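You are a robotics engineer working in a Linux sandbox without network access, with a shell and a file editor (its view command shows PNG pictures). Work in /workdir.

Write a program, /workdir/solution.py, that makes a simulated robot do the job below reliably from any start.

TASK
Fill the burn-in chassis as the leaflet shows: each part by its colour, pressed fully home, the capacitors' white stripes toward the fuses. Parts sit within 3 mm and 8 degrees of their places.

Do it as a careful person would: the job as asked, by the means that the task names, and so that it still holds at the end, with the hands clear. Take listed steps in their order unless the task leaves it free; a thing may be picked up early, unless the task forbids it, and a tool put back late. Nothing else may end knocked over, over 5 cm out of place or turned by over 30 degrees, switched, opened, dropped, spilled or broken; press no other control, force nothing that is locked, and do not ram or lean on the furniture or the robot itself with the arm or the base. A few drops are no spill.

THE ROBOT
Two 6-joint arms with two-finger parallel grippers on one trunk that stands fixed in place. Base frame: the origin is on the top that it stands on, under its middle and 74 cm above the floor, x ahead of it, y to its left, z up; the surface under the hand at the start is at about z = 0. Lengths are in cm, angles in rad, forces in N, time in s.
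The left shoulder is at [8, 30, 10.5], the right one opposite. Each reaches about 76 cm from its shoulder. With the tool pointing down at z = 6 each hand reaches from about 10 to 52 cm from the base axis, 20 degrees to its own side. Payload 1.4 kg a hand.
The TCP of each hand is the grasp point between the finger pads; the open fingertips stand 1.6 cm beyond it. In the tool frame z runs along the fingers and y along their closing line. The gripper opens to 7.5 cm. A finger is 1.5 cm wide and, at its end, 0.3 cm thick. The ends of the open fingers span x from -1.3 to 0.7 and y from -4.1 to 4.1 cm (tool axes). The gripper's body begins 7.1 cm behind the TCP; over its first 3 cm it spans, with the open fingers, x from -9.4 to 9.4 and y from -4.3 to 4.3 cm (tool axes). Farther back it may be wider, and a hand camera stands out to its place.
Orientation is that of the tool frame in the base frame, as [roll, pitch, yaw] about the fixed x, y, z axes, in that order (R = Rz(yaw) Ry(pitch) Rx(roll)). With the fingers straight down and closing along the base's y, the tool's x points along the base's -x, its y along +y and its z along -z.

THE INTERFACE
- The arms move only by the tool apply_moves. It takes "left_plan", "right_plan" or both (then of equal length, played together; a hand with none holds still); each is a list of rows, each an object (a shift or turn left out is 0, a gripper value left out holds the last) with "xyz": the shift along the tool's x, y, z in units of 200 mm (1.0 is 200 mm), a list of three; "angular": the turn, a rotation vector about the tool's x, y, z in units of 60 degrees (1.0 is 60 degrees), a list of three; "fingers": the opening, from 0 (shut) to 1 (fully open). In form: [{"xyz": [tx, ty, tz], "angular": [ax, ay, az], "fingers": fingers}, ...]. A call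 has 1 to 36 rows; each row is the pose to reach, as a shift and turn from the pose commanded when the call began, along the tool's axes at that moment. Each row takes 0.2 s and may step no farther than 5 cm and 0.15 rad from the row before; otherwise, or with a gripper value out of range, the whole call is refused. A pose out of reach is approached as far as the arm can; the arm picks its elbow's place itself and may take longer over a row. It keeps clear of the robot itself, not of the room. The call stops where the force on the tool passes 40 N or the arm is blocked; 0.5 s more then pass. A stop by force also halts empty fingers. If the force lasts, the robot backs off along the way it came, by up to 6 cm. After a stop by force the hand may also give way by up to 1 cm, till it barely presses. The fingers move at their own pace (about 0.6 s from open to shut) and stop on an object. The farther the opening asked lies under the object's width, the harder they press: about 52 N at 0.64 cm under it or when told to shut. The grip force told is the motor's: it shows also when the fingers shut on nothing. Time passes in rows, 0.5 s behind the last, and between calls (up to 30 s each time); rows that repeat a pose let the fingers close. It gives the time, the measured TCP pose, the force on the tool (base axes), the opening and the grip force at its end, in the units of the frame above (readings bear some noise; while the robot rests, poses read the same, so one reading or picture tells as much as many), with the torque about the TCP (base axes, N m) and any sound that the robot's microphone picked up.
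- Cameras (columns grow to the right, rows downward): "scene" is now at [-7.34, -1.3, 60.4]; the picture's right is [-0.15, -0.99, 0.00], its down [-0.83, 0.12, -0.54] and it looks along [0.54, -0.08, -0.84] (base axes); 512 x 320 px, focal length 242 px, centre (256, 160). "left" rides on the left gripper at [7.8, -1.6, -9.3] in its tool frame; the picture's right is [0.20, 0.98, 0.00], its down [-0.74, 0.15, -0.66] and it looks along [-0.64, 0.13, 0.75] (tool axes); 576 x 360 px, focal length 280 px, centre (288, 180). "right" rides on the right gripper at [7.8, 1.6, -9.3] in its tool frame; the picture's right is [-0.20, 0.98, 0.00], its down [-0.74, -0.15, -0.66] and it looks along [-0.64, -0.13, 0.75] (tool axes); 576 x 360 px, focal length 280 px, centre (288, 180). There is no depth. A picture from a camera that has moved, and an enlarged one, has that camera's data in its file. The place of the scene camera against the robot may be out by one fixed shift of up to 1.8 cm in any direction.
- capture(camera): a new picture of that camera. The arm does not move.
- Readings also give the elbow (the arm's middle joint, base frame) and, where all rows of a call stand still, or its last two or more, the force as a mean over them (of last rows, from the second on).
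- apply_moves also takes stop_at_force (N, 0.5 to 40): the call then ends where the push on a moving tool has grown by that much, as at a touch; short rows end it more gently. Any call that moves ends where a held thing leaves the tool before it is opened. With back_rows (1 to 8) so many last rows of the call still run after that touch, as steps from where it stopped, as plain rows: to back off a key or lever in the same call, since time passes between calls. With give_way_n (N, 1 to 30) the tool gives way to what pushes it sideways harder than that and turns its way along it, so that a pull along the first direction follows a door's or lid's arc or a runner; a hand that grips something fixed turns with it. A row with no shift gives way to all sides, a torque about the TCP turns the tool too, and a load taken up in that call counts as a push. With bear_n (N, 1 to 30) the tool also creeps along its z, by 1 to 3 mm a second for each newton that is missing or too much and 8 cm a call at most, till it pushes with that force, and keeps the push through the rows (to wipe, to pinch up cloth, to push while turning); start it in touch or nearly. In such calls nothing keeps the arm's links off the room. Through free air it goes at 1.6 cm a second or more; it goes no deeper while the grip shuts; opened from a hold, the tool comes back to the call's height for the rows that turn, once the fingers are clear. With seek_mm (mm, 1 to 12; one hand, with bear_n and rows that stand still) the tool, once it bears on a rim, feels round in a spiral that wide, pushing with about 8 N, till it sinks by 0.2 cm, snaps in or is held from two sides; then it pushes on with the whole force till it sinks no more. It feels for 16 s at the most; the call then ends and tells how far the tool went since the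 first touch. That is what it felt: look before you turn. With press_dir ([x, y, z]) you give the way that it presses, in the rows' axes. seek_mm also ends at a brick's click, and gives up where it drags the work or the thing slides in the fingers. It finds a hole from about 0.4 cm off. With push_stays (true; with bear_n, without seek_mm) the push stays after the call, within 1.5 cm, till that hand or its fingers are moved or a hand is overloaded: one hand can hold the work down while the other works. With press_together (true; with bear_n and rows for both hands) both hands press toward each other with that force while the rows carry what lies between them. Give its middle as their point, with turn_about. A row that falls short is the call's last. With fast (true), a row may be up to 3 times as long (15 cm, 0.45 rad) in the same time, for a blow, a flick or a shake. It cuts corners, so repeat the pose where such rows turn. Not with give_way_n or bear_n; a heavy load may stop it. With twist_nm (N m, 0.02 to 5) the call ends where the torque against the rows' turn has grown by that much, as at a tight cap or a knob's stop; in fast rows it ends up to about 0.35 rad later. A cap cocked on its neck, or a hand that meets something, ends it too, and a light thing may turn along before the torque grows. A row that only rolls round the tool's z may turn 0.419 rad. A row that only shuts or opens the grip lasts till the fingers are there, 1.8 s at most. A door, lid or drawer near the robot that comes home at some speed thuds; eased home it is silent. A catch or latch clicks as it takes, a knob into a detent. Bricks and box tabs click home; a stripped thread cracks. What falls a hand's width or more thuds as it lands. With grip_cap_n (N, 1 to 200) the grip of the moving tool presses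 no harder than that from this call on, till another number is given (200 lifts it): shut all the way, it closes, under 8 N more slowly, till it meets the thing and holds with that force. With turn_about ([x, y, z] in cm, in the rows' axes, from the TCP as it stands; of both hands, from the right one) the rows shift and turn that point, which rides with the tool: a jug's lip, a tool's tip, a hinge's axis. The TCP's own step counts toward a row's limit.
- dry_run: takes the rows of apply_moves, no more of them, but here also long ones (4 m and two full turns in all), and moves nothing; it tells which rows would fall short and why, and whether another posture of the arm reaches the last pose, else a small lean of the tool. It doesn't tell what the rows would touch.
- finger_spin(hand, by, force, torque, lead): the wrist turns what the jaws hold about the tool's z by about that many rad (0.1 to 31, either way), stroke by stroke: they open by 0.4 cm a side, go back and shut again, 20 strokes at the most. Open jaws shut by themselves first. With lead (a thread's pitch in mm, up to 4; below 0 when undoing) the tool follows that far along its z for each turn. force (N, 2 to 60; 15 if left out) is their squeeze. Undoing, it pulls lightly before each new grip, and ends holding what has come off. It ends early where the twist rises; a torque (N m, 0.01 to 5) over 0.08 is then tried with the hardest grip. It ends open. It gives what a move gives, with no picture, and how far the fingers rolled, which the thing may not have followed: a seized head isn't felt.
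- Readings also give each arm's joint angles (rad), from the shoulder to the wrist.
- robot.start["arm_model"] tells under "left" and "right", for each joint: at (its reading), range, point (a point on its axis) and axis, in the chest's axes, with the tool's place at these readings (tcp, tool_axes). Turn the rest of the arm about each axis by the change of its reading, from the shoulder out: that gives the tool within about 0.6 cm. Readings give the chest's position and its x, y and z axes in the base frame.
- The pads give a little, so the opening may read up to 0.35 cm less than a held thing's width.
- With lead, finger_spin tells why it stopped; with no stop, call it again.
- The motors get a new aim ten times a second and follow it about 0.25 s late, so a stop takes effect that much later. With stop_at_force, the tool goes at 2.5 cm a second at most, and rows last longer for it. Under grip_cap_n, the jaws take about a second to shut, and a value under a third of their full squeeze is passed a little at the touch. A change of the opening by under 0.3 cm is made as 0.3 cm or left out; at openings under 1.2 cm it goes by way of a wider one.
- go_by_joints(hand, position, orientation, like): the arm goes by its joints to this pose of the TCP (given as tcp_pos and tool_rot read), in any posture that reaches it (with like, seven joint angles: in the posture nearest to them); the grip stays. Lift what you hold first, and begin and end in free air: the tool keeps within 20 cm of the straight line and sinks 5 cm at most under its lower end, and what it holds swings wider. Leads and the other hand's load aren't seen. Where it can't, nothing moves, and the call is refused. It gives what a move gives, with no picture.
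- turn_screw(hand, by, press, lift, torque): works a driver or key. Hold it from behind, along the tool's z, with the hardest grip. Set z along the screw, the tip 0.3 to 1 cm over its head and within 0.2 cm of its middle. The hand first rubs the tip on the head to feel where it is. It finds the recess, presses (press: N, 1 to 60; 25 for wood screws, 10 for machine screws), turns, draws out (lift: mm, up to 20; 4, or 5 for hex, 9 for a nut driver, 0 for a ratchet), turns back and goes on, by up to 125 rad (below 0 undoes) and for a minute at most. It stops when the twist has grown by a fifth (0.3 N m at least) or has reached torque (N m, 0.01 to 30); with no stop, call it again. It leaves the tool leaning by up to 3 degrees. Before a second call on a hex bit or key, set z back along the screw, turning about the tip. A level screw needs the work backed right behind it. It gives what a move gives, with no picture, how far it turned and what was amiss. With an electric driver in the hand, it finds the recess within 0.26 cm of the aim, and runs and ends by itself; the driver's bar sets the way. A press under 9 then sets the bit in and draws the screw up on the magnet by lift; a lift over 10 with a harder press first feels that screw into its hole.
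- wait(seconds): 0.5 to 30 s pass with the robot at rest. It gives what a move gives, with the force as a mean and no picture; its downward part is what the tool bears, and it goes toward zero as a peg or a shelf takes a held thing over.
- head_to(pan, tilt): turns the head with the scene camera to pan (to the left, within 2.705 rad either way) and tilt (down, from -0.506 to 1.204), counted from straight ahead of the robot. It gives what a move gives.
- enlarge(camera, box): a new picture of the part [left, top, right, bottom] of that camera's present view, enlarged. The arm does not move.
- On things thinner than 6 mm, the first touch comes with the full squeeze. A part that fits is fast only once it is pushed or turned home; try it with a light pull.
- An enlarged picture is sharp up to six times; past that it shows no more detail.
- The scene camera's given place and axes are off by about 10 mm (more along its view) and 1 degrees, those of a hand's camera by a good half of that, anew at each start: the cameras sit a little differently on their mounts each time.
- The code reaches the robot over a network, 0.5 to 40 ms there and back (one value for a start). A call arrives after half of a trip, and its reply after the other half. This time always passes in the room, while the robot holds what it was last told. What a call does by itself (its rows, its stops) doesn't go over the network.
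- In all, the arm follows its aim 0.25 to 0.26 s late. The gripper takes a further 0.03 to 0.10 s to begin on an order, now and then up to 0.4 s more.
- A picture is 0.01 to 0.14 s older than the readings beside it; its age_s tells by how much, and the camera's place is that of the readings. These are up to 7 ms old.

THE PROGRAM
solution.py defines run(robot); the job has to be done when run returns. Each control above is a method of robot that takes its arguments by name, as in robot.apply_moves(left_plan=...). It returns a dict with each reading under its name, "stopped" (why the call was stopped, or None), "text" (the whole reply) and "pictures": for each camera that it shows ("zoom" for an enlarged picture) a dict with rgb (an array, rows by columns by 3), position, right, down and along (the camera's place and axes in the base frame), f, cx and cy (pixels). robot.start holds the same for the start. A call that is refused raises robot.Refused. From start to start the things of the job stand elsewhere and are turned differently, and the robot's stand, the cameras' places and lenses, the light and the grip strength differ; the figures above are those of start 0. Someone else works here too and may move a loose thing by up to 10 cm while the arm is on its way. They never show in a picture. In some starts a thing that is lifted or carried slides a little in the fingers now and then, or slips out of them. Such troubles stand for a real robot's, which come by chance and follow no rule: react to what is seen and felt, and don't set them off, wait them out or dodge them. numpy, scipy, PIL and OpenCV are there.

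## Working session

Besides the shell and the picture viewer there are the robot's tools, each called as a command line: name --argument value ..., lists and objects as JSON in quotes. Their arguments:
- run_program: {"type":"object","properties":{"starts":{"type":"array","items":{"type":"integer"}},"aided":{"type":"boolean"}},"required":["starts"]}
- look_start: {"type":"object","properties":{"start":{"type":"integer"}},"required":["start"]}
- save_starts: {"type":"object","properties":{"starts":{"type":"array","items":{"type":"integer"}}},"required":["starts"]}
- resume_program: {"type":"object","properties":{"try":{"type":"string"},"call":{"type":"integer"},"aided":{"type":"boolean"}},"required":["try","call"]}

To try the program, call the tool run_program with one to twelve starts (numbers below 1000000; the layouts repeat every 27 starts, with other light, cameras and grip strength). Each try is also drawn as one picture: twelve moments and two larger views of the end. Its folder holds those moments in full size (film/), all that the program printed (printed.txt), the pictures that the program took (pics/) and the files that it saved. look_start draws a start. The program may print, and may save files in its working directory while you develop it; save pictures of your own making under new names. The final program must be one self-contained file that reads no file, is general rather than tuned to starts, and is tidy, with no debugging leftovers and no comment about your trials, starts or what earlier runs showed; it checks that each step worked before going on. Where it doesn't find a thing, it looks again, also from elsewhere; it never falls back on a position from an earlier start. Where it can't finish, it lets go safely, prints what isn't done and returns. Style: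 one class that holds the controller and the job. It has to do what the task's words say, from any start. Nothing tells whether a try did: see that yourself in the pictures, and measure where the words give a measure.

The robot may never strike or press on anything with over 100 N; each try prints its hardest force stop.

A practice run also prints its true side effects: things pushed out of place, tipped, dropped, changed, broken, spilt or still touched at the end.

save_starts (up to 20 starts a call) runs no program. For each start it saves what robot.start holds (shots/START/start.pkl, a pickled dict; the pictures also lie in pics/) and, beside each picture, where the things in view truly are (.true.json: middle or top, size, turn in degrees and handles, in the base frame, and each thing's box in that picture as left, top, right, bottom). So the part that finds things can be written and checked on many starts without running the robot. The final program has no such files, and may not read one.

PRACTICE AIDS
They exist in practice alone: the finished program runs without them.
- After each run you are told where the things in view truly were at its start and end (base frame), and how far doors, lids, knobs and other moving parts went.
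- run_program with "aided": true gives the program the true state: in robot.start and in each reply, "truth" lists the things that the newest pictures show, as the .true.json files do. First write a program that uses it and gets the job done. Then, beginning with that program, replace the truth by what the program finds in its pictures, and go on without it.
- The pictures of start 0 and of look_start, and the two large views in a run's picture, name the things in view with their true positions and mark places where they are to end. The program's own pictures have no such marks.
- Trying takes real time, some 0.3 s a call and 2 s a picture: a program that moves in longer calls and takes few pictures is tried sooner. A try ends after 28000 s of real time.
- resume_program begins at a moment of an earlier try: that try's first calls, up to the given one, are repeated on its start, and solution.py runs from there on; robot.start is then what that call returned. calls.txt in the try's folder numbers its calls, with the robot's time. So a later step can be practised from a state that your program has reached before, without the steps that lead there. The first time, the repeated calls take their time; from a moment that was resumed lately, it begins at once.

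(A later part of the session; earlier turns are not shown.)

```bash
cd /workdir && cut -c1-260 $(ls -d runs/* | tail -1)/out.txt
```

```text
[ 101  141.5] start kin [1.07 0.63 7.6  1.74 2.67 0.77] F [ 0.7 -0.6  0.3] M [-0.05, -0.01, 0.0] e [-0.26  1.92 -0.94  1.32 -0.39 -2.42] [([37.8, -31.8, 5.4], -90.0, 3)]
[ 101  141.5] give [ 0.    3.66  2.77 -0.64  5.35  0.19] q [ 0.87 -0.11  0.35 -0.18 -0.05  2.42]
[ 102  143.2] 6 kin [ 0.87 -0.41  6.72  1.46  2.78  0.71] F [ 1.  -0.4  6. ] M [-0.03, 0.02, -0.04] e [ 0.24 22.77 14.53 -1.01 26.4  -1.95] [([37.8, -31.9, 5.4], -90.0, 3)]
[ 103  144.9] 12 kin [ 0.65 -1.11  5.63  1.4   2.94  0.49] F [-0.3  0.9  9.6] M [-0.04, -0.04, -0.05] e [ 1.84 42.44 29.76 -3.71 56.98 -3.12] [([37.8, -31.8, 5.3], -90.0, 3)]
[ 104  146.7] 18 kin [ 0.45 -0.84  4.74  1.29  2.94  0.49] F [ 0.6  0.3 15.1] M [-0.08, -0.07, -0.01] e [ 0.14 65.16 42.22 -3.58 87.21 -3.78] [([37.8, -31.8, 5.3], -90.0, 3)]
[ 105  148.4] 24 kin [ 0.34 -1.43  4.14  1.29  3.06  0.49] F [ 0.2  0.  20. ] M [-0.14, -0.13, -0.06] e [  1.74  84.77  59.38  -7.58 118.76  -0.95] [([37.8, -31.8, 5.3], -90.0, 3)]
[ 106  150.1] 30 kin [-1.66 -0.76  0.76  1.28  3.86  0.64] F [ 0.   1.6 22.5] M [-0.19, -0.32, -0.05] e [ -0.75  98.69  71.83 -12.81 147.77   0.29] [([37.8, -31.8, 5.3], -90.0, 3)]
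[ 107  151.8] 30 kin [-1.66 -0.76  0.76  1.28  3.86  0.64] F [-0.7  0.9 23.9] M [-0.19, -0.34, -0.1] e [ -0.75  98.69  71.83 -12.81 147.77   0.29] [([37.8, -31.8, 5.3], -90.0, 3)]
[ 108  153.6] 30 kin [-1.65 -0.78  0.77  1.16  3.85  0.64] F [-1.2 -0.3 23.9] M [-0.2, -0.31, -0.07] e [ -1.7   99.18  71.64 -12.63 145.89  -0.81] [([37.8, -31.8, 5.3], -90.0, 3)]
[ 109  155.3] 34 kin [-2.3  -1.28 -1.02  1.17  4.25  0.43] F [-1.3  1.8 26.5] M [-0.25, -0.4, -0.04] e [ -0.36 108.65  81.68 -15.68 165.95  -2.43] [([37.8, -31.8, 5.3], -90.0, 3)]
[ 110  157.0] 38 kin [-2.4  -1.79 -1.42  1.05  4.25  0.43] F [ 1.3  1.2 29.6] M [-0.22, -0.34, -0.13] e [  0.21 123.39  91.47 -16.59 185.35  -1.25] [([37.8, -31.8, 5.3], -90.0, 3)]
[ 111  157.0] Traceback (most recent call last):
  File "solution.py", line 2092, in guard
    try: f()
         ~^^
  File "solution.py", line 2108, in go
    j.look(arm); rep('seen')
                 ~~~^^^^^^^^
  File "solution.py", line 2101, in rep
    say(tag,'kin',gap(home,j.tool(arm)@arm.held.pose)*[10,10,10,57,57,57],'F',arm.force,'M',SPY.last['right_ft_torque'],'e',(arm.aim-arm.q)*1e3,[(x['centre'],x['yaw'],x['tilt']) for x in t])
                                                                                            ~~~~~~~~^^^^^^^^^^^^^^^^^^^
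KeyError: 'right_ft_torque'

[ 111  157.0] cpu 1
```

```bash
cd /workdir; ls src dev; wc -l src/*
```

```text
dev:
base.py
ctl.py
data.py
e1.py
e10.py
e11.py
e12.py
e13.py
e2.py
e3.py
e4.py
e5.py
e6.py
e7.py
e8.py
e9.py
ed.py
f1.py
fitcal.py
harness.py
kin.py
lib.py
mk.sh
mont.py
r1.py
r2.py
s1.py
store.py
t1.py
t10.py
t2.py
t3.py
t4.py
t5.py
t6.py
t7.py
t8.py
t9.py
trace.py
vis0.py
vis1.py
x1.py

src:
00_head.py
10_geom.py
20_models.py
25_hand.py
30_vision.py
35_find.py
40_plan.py
50_ctl.py
55_cal.py
60_plan.py
70_job.py
90_run.py
    18 src/00_head.py
   178 src/10_geom.py
   182 src/20_models.py
   102 src/25_hand.py
   359 src/30_vision.py
   122 src/35_find.py
   157 src/40_plan.py
   202 src/50_ctl.py
   175 src/55_cal.py
   136 src/60_plan.py
   389 src/70_job.py
     4 src/90_run.py
  2024 total
```

```bash
cd /workdir; cat src/00_head.py src/10_geom.py src/20_models.py src/25_hand.py
```

```text
"""Fill the burn-in chassis as its leaflet shows.

Each part is found with the head and hand cameras, picked up however it lies, passed from
hand to hand until it is held pins down, lined up over its socket by eye and pressed home.

Lengths are in cm. The world frame lies on the table under the middle of the chassis, with x
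from the fuses to the capacitors. A part's frame lies in the middle of its body, with z along
its pins and, on a capacitor, x toward the stripe.
"""
from itertools import product
from types import SimpleNamespace as Record

import cv2
import numpy as np
from scipy.optimize import least_squares
from scipy.spatial import ConvexHull
from scipy.spatial.transform import Rotation


# ---------------------------------------------------------------- geometry

EX, EY, EZ = np.eye(3)
DOWN = np.diag([-1.0, 1.0, -1.0])
HALF_TURN = np.diag([-1.0, -1.0, 1.0, 1.0])


def length(v):
    return np.linalg.norm(v, axis=-1)


def unit(v):
    return v / np.maximum(length(v), 1e-9)[..., None]


def ramp(x, low, high):
    return np.clip((x - low) / (high - low), 0, 1)


def turn(vector):
    """Rotation matrices of rotation vectors."""
    vector = np.array(vector, float)
    return Rotation.from_rotvec(vector.reshape(-1, 3)).as_matrix().reshape(vector.shape + (3,))


def about(axis, angle):
    return turn(np.asarray(angle, float)[..., None] * axis)


def rotvec(matrix):
    return Rotation.from_matrix(matrix.reshape(-1, 3, 3)).as_rotvec().reshape(matrix.shape[:-1])


def rigid(rotation=np.eye(3), at=(0, 0, 0)):
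    """Poses from rotations and positions."""
    at = np.asarray(at, float)
    pose = np.zeros(np.broadcast_shapes(rotation.shape[:-2], at.shape[:-1]) + (4, 4))
    pose[..., :3, :3], pose[..., :3, 3], pose[..., 3, 3] = rotation, at, 1
    return pose


def shift(vector):
    return rigid(at=vector)


def invert(pose):
    back = pose[..., :3, :3].swapaxes(-1, -2)
    return rigid(back, -(back @ pose[..., :3, 3:])[..., 0])


def carry(pose, points):
    """The points (n, 3) as each of the poses carries them."""
    return np.asarray(points) @ pose[..., :3, :3].swapaxes(-1, -2) + pose[..., None, :3, 3]


def nudge(pose, step):
    """The pose shifted by step[:3] and turned about its own origin by step[3:]."""
    step = np.asarray(step, float)
    return rigid(turn(step[..., 3:]) @ pose[..., :3, :3], pose[..., :3, 3] + step[..., :3])


def gap(start, end):
    """The step that nudges one pose to the other."""
    spin = rotvec(end[..., :3, :3] @ start[..., :3, :3].swapaxes(-1, -2))
    return np.concatenate([end[..., :3, 3] - start[..., :3, 3], spin], -1)


def grid(*axes):
    return np.stack(np.meshgrid(*axes, indexing="ij"), -1).reshape(-1, len(axes)).astype(float)


def corners(centre, half):
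    return np.asarray(centre) + grid(*[(-h, h) for h in half])


def drum(radius, levels, sides=12, centre=(0, 0)):
    """Corner points of an upright cylinder."""
    angle, z = grid(np.arange(sides) * 2 * np.pi / sides, levels).T
    return np.c_[centre[0] + radius * np.cos(angle), centre[1] + radius * np.sin(angle), z]


def solid(points):
    """The convex body spanned by the points: its corners and its face planes."""
    planes = np.unique(ConvexHull(points).equations.round(4) + 0.0, axis=0)
    return Record(points=np.asarray(points, float), planes=planes)


def moved(body, pose):
    return Record(points=carry(pose, body.points), planes=body.planes @ invert(pose))


def distance(bodies, points, limit=3.0):
    """How far each point is outside the nearest body, up to the limit; negative inside."""
    flat = np.ascontiguousarray(points.reshape(-1, 3).T, np.float32)
    nearest = np.full(flat.shape[1], limit, np.float32)
    for body in bodies:
        near = np.ones(len(nearest), bool)
        for axis, low, high in zip(flat, body.points.min(0), body.points.max(0)):
            near &= (axis > np.float32(low - limit)) & (axis < np.float32(high + limit))
        index = np.flatnonzero(near)
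        planes = body.planes.astype(np.float32)
        outside = (planes[:, :3] @ flat.take(index, 1) + planes[:, 3:]).max(0)
        nearest[index] = np.minimum(nearest[index], outside)
    return nearest.reshape(points.shape[:-1])


def pierce(body, origin, rays):
    """How many ray lengths from the origin each ray enters the body; infinite if it misses."""
    height = body.planes[:, :3] @ origin + body.planes[:, 3]
    rate = body.planes[:, :3] @ rays.T + 1e-12
    cross = -height[:, None] / rate
    enter = np.where(rate < 0, cross, 0).max(0)
    leave = np.where(rate > 0, cross, np.inf).min(0)
    return np.where(enter < leave, enter, np.inf)


# ---------------------------------------------------------------- arm kinematics

JOINTS = [0, 1, 3, 4, 5, 6]


def make_chain(model, chest):
    """An arm's kinematics. Its joints count from the posture of the model, wrist squared."""
    axes = unit(np.array(model["axis"])[JOINTS]) @ chest[:3, :3].T
    signs = np.sign(np.sum(axes * [EZ, EY, EY, EY, -EX, -EZ], 1))
    limits = (np.array(model["range"]) - np.array(model["at"])[:, None])[JOINTS]
    limits = np.sort(limits * signs[:, None], 1)
    tool = Rotation.from_matrix(np.array(model["tool_axes"]).T).as_matrix()
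    chain = Record(axes=axes * signs[:, None], tool=chest @ rigid(tool, model["tcp"]),
                   points=carry(chest, np.array(model["point"])[JOINTS]))
    square = np.arcsin(chain.axes[5] @ chain.axes[1]) * np.eye(6)[4]
    chain.tool, chain.points, chain.axes = forward(chain, square)
    chain.low, chain.high = limits.T - square
    points, axes = chain.points, chain.axes
    chain.wrist = points[5] + axes[5] * ((points[4] - points[5]) @ axes[5])
    return chain


def forward(chain, q):
    """The tool's pose, and a point and the axis of each joint, at these joint angles."""
    pose, points, axes = rigid(at=np.zeros(q.shape[:-1] + (3,))), [], []
    for i, (point, axis) in enumerate(zip(chain.points, chain.axes)):
        points.append(pose[..., :3, :3] @ point + pose[..., :3, 3])
        axes.append(pose[..., :3, :3] @ axis)
        spin = about(axis, q[..., i])
        pose = pose @ rigid(spin, point - spin @ point)
    return pose @ chain.tool, np.stack(points, -2), np.stack(axes, -2)


def inverse(chain, pose):
    """The joint angles for tool poses, and whether the arm is long enough for them."""
    points, axes = chain.points, chain.axes
    side, out = axes[1], np.cross(axes[1], axes[0])
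    motion = pose @ invert(chain.tool)
    wrist = motion[..., :3, :3] @ chain.wrist + motion[..., :3, 3] - points[0]
    radius = np.maximum(np.hypot(wrist @ out, wrist @ side), 1.0)
    offset = (chain.wrist - points[0]) @ side
    swing = np.arctan2(wrist @ side, wrist @ out) - np.arcsin(offset / radius)
    basis = np.array([axes[4], axes[1], axes[5]])
    rest = basis @ about(axes[0], -swing) @ motion[..., :3, :3] @ basis.T
    pitch = np.arctan2(rest[..., 0, 2], rest[..., 2, 2])
    yaw = -np.arcsin(np.clip(rest[..., 1, 2], -1, 1))
    roll = np.arctan2(rest[..., 1, 0], rest[..., 1, 1])
    shoulder, elbow, bend, end = (np.r_[points[1:4], [chain.wrist]] - points[0]) @ (out + 1j * axes[0])
    goal = radius + 1j * (wrist @ axes[0]) - (end - bend) * np.exp(-1j * pitch) - shoulder
    upper, fore = elbow - shoulder, bend - elbow
    cosine = (abs(goal) ** 2 - abs(upper) ** 2 - abs(fore) ** 2) / (2 * abs(upper * fore))
    fold = np.arccos(np.clip(cosine, -1, 1)) + np.angle(fore / upper)
    lift = -np.angle(goal / (upper + fore * np.exp(-1j * fold)))
    flex = (pitch - lift - fold + np.pi) % (2 * np.pi) - np.pi
    return np.stack([swing, lift, fold, flex, yaw, roll], -1), abs(cosine) < 1


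def jacobian(chain, q, point):
    """How a point that rides with the tool shifts, and how the tool turns, with each joint."""
    _, points, axes = forward(chain, q)
    return np.r_[np.cross(axes, point - points).T, axes.T]


# ---------------------------------------------------------------- the kit

SOCKET_TOP = 4.2
PANEL_TOP = 3.65
BOARD_TOP = 0.8
STRIPE = 0.48  # half the angle that a capacitor's stripe spans
DISC = 0.87  # radius of the bare metal on a capacitor's top

# half: half sizes of the body; pins: x, y and half sizes of each pin; pin: their length.
KINDS = {
    "capacitor": Record(half=(1.24, 1.24, 1.97), bevel=0.15, pin=0.86, socket=(1.6, 1.6),
                        pins=[(x, 0, 0.08, 0.08) for x in (-0.5, 0.5)]),
    "relay": Record(half=(1.3, 1.4, 1.5), bevel=0.17, pin=1.1, socket=(1.7, 1.8),
                    pins=[(x, 0, 0.04, 0.26) for x in (-0.75, 0.75)]
                    + [(0, y, 0.26, 0.04) for y in (-0.8, 0.8)]),
    "link": Record(half=(0.6, 1.55, 1.29), bevel=0.33, pin=1.6, socket=(1.6, 1.9),
                   pins=[(0, y, 0.16, 0.16) for y in (-0.95, 0.95)]),
    "fuse": Record(half=(0.44, 1.45, 1.12), bevel=0.1, pin=1.16, socket=(1.6, 1.9),
                   pins=[(0, y, 0.04, 0.36) for y in (-0.8, 0.8)]),
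}
COLOURS = {"relay": ("orange",), "link": ("red",), "capacitor": ("blue", "brown"), "fuse": ("blue", "yellow")}
# The parts that a patch of each colour may belong to.
LOOKALIKES = {"blue": [("capacitor", "blue"), ("fuse", "blue")], "red": [("link", "red")],
              "orange": [("capacitor", "brown"), ("relay", "orange")], "yellow": [("fuse", "yellow")]}
FLANGE = Record(centre=(0, 0, -0.93), half=(0.53, 1.54, 0.19))  # the rim on a fuse's top

# The sockets, in the order of the leaflet's steps.
SOCKETS = {
    "C1": ("capacitor", 5.3, 10.8), "C2": ("capacitor", 5.3, 5.4),
    "C3": ("capacitor", 5.3, 0.0), "C4": ("capacitor", 5.3, -5.4),
    "K1": ("relay", -0.1, 8.1), "K2": ("relay", -0.1, 2.7), "K3": ("relay", -0.1, -2.7),
    "J1": ("link", 5.3, -10.8), "J2": ("link", -0.1, -10.8),
    "F1": ("fuse", -5.3, 10.8), "F2": ("fuse", -5.3, 5.4),
    "F3": ("fuse", -5.3, 0.0), "F4": ("fuse", -5.3, -5.4),
}
HOLE_PLAY = 0.1  # how far a hole is wider than its pin on each side
CHASSIS_HALF = (8.7, 14.2)
HOLDERS = [(9.1, 19), (9.1, 25), (9.1, -19), (9.1, -25), (1.1, 19), (1.1, 25.5), (1.1, -19), (1.1, -25.5),
           (-6.9, 19), (-6.9, 25.5), (-6.9, -19), (-6.9, -25.5), (-12.4, 19)]

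WORK_AREA = Record(centre=(-3, 0), half=(31, 52))  # where loose parts are looked for
TOUR = grid((8, -6, -20), (22, -22, 36, -36, 0), [1])  # where the hands' cameras look for them

# The green panel in the leaflet's view from above: its corners as places on the chassis, the
# heights of its lower and upper edge, its width, and the standing leaflet around its middle.
PANEL_CORNERS = grid((-8.1, 8.1), (-13.5, 13.5))
PANEL_LEVELS = (2.6, 9.9)
PANEL_WIDTH = 12.9
LEAFLET = np.array([(x, y, z) for x, z in ((-3.5, 0), (10.0, 26.6), (16.0, 0)) for y in (-8.5, 33.8)])

TINT, PALE, METAL = range(3)  # what a patch of surface looks like


def block(x, y, half, low, high):
    return corners((x, y, (low + high) / 2), (*half, (high - low) / 2))


def rounded(centre, half, bevel):
    """Points on the corners of a box with rounded edges."""
    ball = unit(grid(*[(0, 0.45, 1)] * 3)[1:]) * bevel + np.subtract(half, bevel)
    return np.concatenate([centre + ball * signs for signs in corners((0, 0, 0), (1, 1, 1))])


def spread(half, step):
    """The middles of equal pieces, about a step long, of the range from -half to half."""
    count = max(1, round(2 * half / step))
    return ((np.arange(count) + 0.5) / count * 2 - 1) * half


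def box_skin(centre, half, step, look):
    """Patches on a box, as rows of position, normal, area and look."""
    faces = []
    for axis, sign in product(range(3), (-1, 1)):
        points = grid(*[[sign * h] if i == axis else spread(h, step) for i, h in enumerate(half)])
        area = 4 * np.prod(half) / half[axis] / len(points)
        faces.append(np.c_[points + centre, np.tile([*np.eye(3)[axis] * sign, area, look], (len(points), 1))])
    return np.concatenate(faces)


def on_stripe(points, margin=0.0):
    return (abs(np.arctan2(points[:, 1], points[:, 0])) < STRIPE + margin) & (points[:, 2] < 1.35)


def part_skin(name, step):
    """Patches on a part's body and pins."""
    kind = KINDS[name]
    skin = box_skin((0, 0, 0), kind.half, step, TINT)
    if name == "capacitor":
        radius, _, half = kind.half
        ends = skin[(skin[:, 5] != 0) & (length(skin[:, :2]) < radius)]
        ends[(ends[:, 2] < 0) & (length(ends[:, :2]) < DISC), 7] = PALE
        angle, z = grid(spread(np.pi, step / radius), spread(half, step)).T
        out = np.c_[np.cos(angle), np.sin(angle)]
        area = np.full(len(z), 4 * np.pi * radius * half / len(z))
        skin = np.r_[ends, np.c_[out * radius, z, out, 0 * z, area, 0 * z]]
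        skin[on_stripe(skin), 7] = PALE
    pins = [box_skin((x, y, kind.half[2] + kind.pin / 2), (hx, hy, kind.pin / 2), step * 0.8, METAL)
            for x, y, hx, hy in kind.pins]
    pins = np.concatenate(pins)
    pins[:, 6] *= np.clip(0.25 * skin[:, 6].sum() / pins[:, 6].sum(), 1, 5)  # thin pins count for more
    return np.r_[skin, pins]


def ring_marks(centre, radius, normal, count):
    """The edge of a round mark, as rows of position, direction into the mark and normal."""
    out = drum(1, [0], count)
    return np.c_[centre + out * radius, -out, np.tile(normal, (count, 1))]


def part_shape(name):
    """What the cameras and the planner know of a kind of part."""
    kind = KINDS[name]
    radius, _, half = kind.half
    pieces, marks = [rounded((0, 0, 0), kind.half, kind.bevel)], np.zeros((0, 9))
    body = corners((0, 0, 0), kind.half)
    if name == "fuse":
        pieces.append(rounded(FLANGE.centre, FLANGE.half, kind.bevel))
    if name == "capacitor":
        body = drum(radius, (-half, half))
        pieces = [np.concatenate([
            drum(radius - kind.bevel * (1 - np.cos(a)), np.array([-1, 1]) * (half - kind.bevel * (1 - np.sin(a))), 48)
            for a in np.linspace(0, np.pi / 2, 4)])]
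        marks = ring_marks(-half * EZ, DISC, -EZ, 36)
        marks = marks[~on_stripe(marks, 0.2)]
        for sign, z in product((-1, 1), np.linspace(-1.6, 1.0, 20)):
            out, along, _ = about(EZ, sign * STRIPE).T
            marks = np.r_[marks, [[*out * radius + z * EZ, *-sign * along, *out]]]
        for sign, r in product((-1, 1), np.linspace(DISC + 0.1, radius - 0.1, 4)):
            out, along, _ = about(EZ, sign * STRIPE).T
            marks = np.r_[marks, [[*out * r - half * EZ, *-sign * along, *-EZ]]]
    pins = np.concatenate([block(x, y, (hx, hy), half, half + kind.pin) for x, y, hx, hy in kind.pins])
    skin = part_skin(name, 1.1)
    skin = skin[skin[:, 7] != METAL]
    return Record(name=name, half=np.array(kind.half), pieces=pieces, marks=marks, body=solid(body),
                  pins=solid(pins), coarse=part_skin(name, 0.42), fine=part_skin(name, 0.14),
                  probes=np.r_[body, skin[:, :3]], area=skin[:, 6].sum() / 4,
                  thin=2 * max(kind.pins[0][2:]) + 0.35, gloss=0.9 if name == "capacitor" else 0.6,
                  tips=np.array([(x, y, half + kind.pin) for x, y, _, _ in kind.pins]))


def chassis_shape():
    """The white sockets with their holes, on the green panel."""
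    pieces, marks = [], []
    xy = grid(spread(CHASSIS_HALF[0] - 0.3, 0.9), spread(CHASSIS_HALF[1] - 0.3, 0.9))
    white = np.zeros(len(xy), bool)
    for name, x, y in SOCKETS.values():
        kind = KINDS[name]
        pieces.append(block(x, y, kind.socket, PANEL_TOP, SOCKET_TOP))
        white |= (abs(xy - (x, y)) < kind.socket).all(1)
        for px, py, hx, hy in kind.pins:
            centre = np.array([x + px, y + py, SOCKET_TOP])
            if hx == hy:
                marks.append(ring_marks(centre, hx + HOLE_PLAY, EZ, 10))
            else:
                rim = box_skin(centre, (hx + HOLE_PLAY, hy + HOLE_PLAY, 1e-3), 0.25, 0)
                rim = rim[rim[:, 5] == 0]
                marks.append(np.c_[rim[:, :3], -rim[:, 3:6], np.tile(EZ, (len(rim), 1))])
    skin = np.c_[xy, np.where(white, SOCKET_TOP, PANEL_TOP), np.tile([*EZ, 0.8], (len(xy), 1)),
                 np.where(white, PALE, TINT)]
    return Record(name="chassis", pieces=pieces, marks=np.concatenate(marks), coarse=skin, gloss=0)


def home_pose(socket):
    """The pose of a part that is fully home in the socket."""
    name, x, y = SOCKETS[socket]
    return rigid(DOWN, (x, y, SOCKET_TOP + KINDS[name].half[2]))


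def fixtures():
    """The table, the kit board with its holders, and the chassis."""
    blocks = [block(0, 0, (90, 90), -5, 0), block(-1, 0, (16, 36), -1, BOARD_TOP),
              block(0, 0, CHASSIS_HALF, 0, PANEL_TOP)]
    blocks += [block(x, y, KINDS[name].socket, 0, SOCKET_TOP) for name, x, y in SOCKETS.values()]
    blocks += [block(x, y, (1.9, 1.6) if (x, y) == HOLDERS[2] else (1.6, 1.9), 0, 2.6) for x, y in HOLDERS]
    return [solid(points) for points in blocks]


SHAPES = {name: part_shape(name) for name in KINDS}
CHASSIS = chassis_shape()
FIXTURES = fixtures()


# ---------------------------------------------------------------- the gripper, in its tool frame

TIP = 1.6  # how far the fingertips stand beyond the TCP
# Cross sections of a finger: z, least and greatest x, and thickness.
FINGER = np.array([(TIP, -0.55, 0.65, 0.3), (-0.7, -2.6, 0.7, 0.7), (-4.9, -7.3, 0.7, 2.3), (-6.5, -10.0, 0.7, 2.3)])
APEX = np.array([0.7, 0, TIP])  # the corner of the shut fingertips that the hand's camera sees
PALM = Record(centre=(-4.4, 0, -8.0), half=(5.2, 4.4, 2.1))
MOTOR = Record(centre=(-4.4, 0, -15.5), half=(3.2, 3.2, 5.5))
# The points at which a gripper stands out farthest.
OUTPOSTS = np.r_[grid((-9.6, 0.8), (-4.4, 4.4), (-5.5, -10)), grid([10], (-3.6, 3.6), (-7.4, -11.8)),
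                 grid((-7.6, -1.2), (-3.2, 3.2), [-21]), grid([0], (-3, 3), [TIP])]


def camera_blocks(side):
    return [Record(centre=(8.0, 1.4 * side, -9.6), half=(2.0, 2.2, 2.2)),
            Record(centre=(3.0, 0.7 * side, -10.6), half=(3.5, 2.2, 1.2))]


def finger_bodies(width, opened=0.0):
    """The fingers at this opening, with the room that they take in opening further."""
    sections = [np.array([(x, y, z) for x in (low, high) for y in (width / 2, width / 2 + thick + opened)])
                for z, low, high, thick in FINGER]
    return [solid(np.r_[a, b] * (1, sign, 1)) for a, b in zip(sections, sections[1:]) for sign in (-1, 1)]


def hand_bodies(width, sides, opened=0.0):
    """The gripper as convex bodies, with a camera on each of the given sides."""
    blocks = [PALM, MOTOR] + [piece for side in sides for piece in camera_blocks(side)]
    return finger_bodies(width, opened) + [solid(corners(b.centre, b.half)) for b in blocks]


def finger_points(width, opened=0.0):
    """Points all over the fingers, closest together at their tips."""
    points = []
    for z in TIP - np.array([0, 0.4, 0.8, 1.2, 1.7, 2.3, 3.0, 3.8, 4.7, 5.6, 6.5]):
        low, high, thick = (np.interp(-z, -FINGER[:, 0], FINGER[:, i]) for i in (1, 2, 3))
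        across = np.linspace(low, high, 3 if z > 0.5 else 5)
        points.append(grid(across, (width / 2, width / 2 + thick + opened), [z]))
    points = np.concatenate(points)
    return np.r_[points, points * (1, -1, 1)]


def bulk_points(sides):
    """Points on the rest of the gripper."""
    blocks = [PALM, MOTOR] + [piece for side in sides for piece in camera_blocks(side)]
    points = []
    for piece in blocks:
        cells = grid(*[np.linspace(-1, 1, 2 + int(h / 1.6)) for h in piece.half])
        points.append(piece.centre + cells[abs(cells).max(1) == 1] * piece.half)
    return np.concatenate(points)


# ---------------------------------------------------------------- the robot, in its base frame

LAG = np.array([6, 6, 16, 13, 12, 12]) / 1000  # how far friction keeps each joint behind its aim
PLAY = np.array([3.7, 1.4, 0.6, 1.8, 2.0, 4.0]) / 1000  # how far each link trails its motor
SCATTER = np.array([1.3, 2.8, 4.5, 2.5, 2.0, 4.0]) / 1000  # how far a small move of a joint may miss
STIFFNESS = np.array([80, 80, 80, 40, 10, 10]) * 100.0  # N cm a radian
# How far the stand, and each arm's joints, base and tool, may be from where they are told to be.
ERROR_SIZES = np.r_[1.5, 1.5, 0.2, 0.003, 0.003, 0.02,
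                    np.tile(np.repeat([0.03, 0.03, 0.4, 0.015, 0.15, 0.01], 3), 2)]
SHOULDER = np.eye(6)[1]
LIMB = 4.5  # radius of the arm's links
OPEN = 7.5
TRUNK = solid(block(-2, 0, (6, 5), 0, 65))
AISLE = solid(block(30, 66, (40, 19), -10, 80))  # kept free beside the table's left edge
MEETING_ZONE = ((16, -8, 9), (30, 8, 18))  # where a part is passed from hand to hand
PARKING = {"left": rigid(about(EY, -0.35) @ DOWN, (30, 32, 20)),
           "right": rigid(about(EZ, -1.3) @ about(EY, -0.2) @ DOWN, (13, -54, 18))}


def friction_lag(chain, q):
    """How far each joint stays behind its aim; the shoulder's friction grows with its load."""
    _, points, axes = forward(chain, q)
    elbow, wrist = (points[2:4] - points[1]) @ np.cross(axes[1], axes[0])
    return LAG + SHOULDER * 0.137e-3 * abs(1.2 * elbow + 2.5 * wrist + 6)


def own_room(chain, q):
    """How far the gripper stays from the foot and the upper arm of its own arm."""
    pose, points, _ = forward(chain, q)
    hand = carry(pose, OUTPOSTS)
    foot, shoulder, elbow = (points[..., None, i, :] for i in range(3))
    room = []
    for start, end in ((foot - 6 * EZ, foot + 4 * EZ), (shoulder, elbow)):
        along = np.sum((hand - start) * (end - start), -1) / length(end - start) ** 2
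        room.append(length(hand - start - along.clip(0, 1)[..., None] * (end - start)).min(-1))
    return np.minimum(*room) - 6.5


def limb_points(chain, q):
    """Points along the middle of the upper arm, the forearm and the wrist, five on each."""
    points = forward(chain, q)[1][..., 1:5, :]
    along = np.linspace(0, 1, 5)[:, None]
    return points[..., :-1, None, :] * (1 - along) + points[..., 1:, None, :] * along


def limb_body(line):
    ball = unit(np.r_[np.eye(3), -np.eye(3), corners((0, 0, 0), (1, 1, 1))]) * LIMB * 1.1
    return solid(np.r_[line[0] + ball, line[-1] + ball])
```

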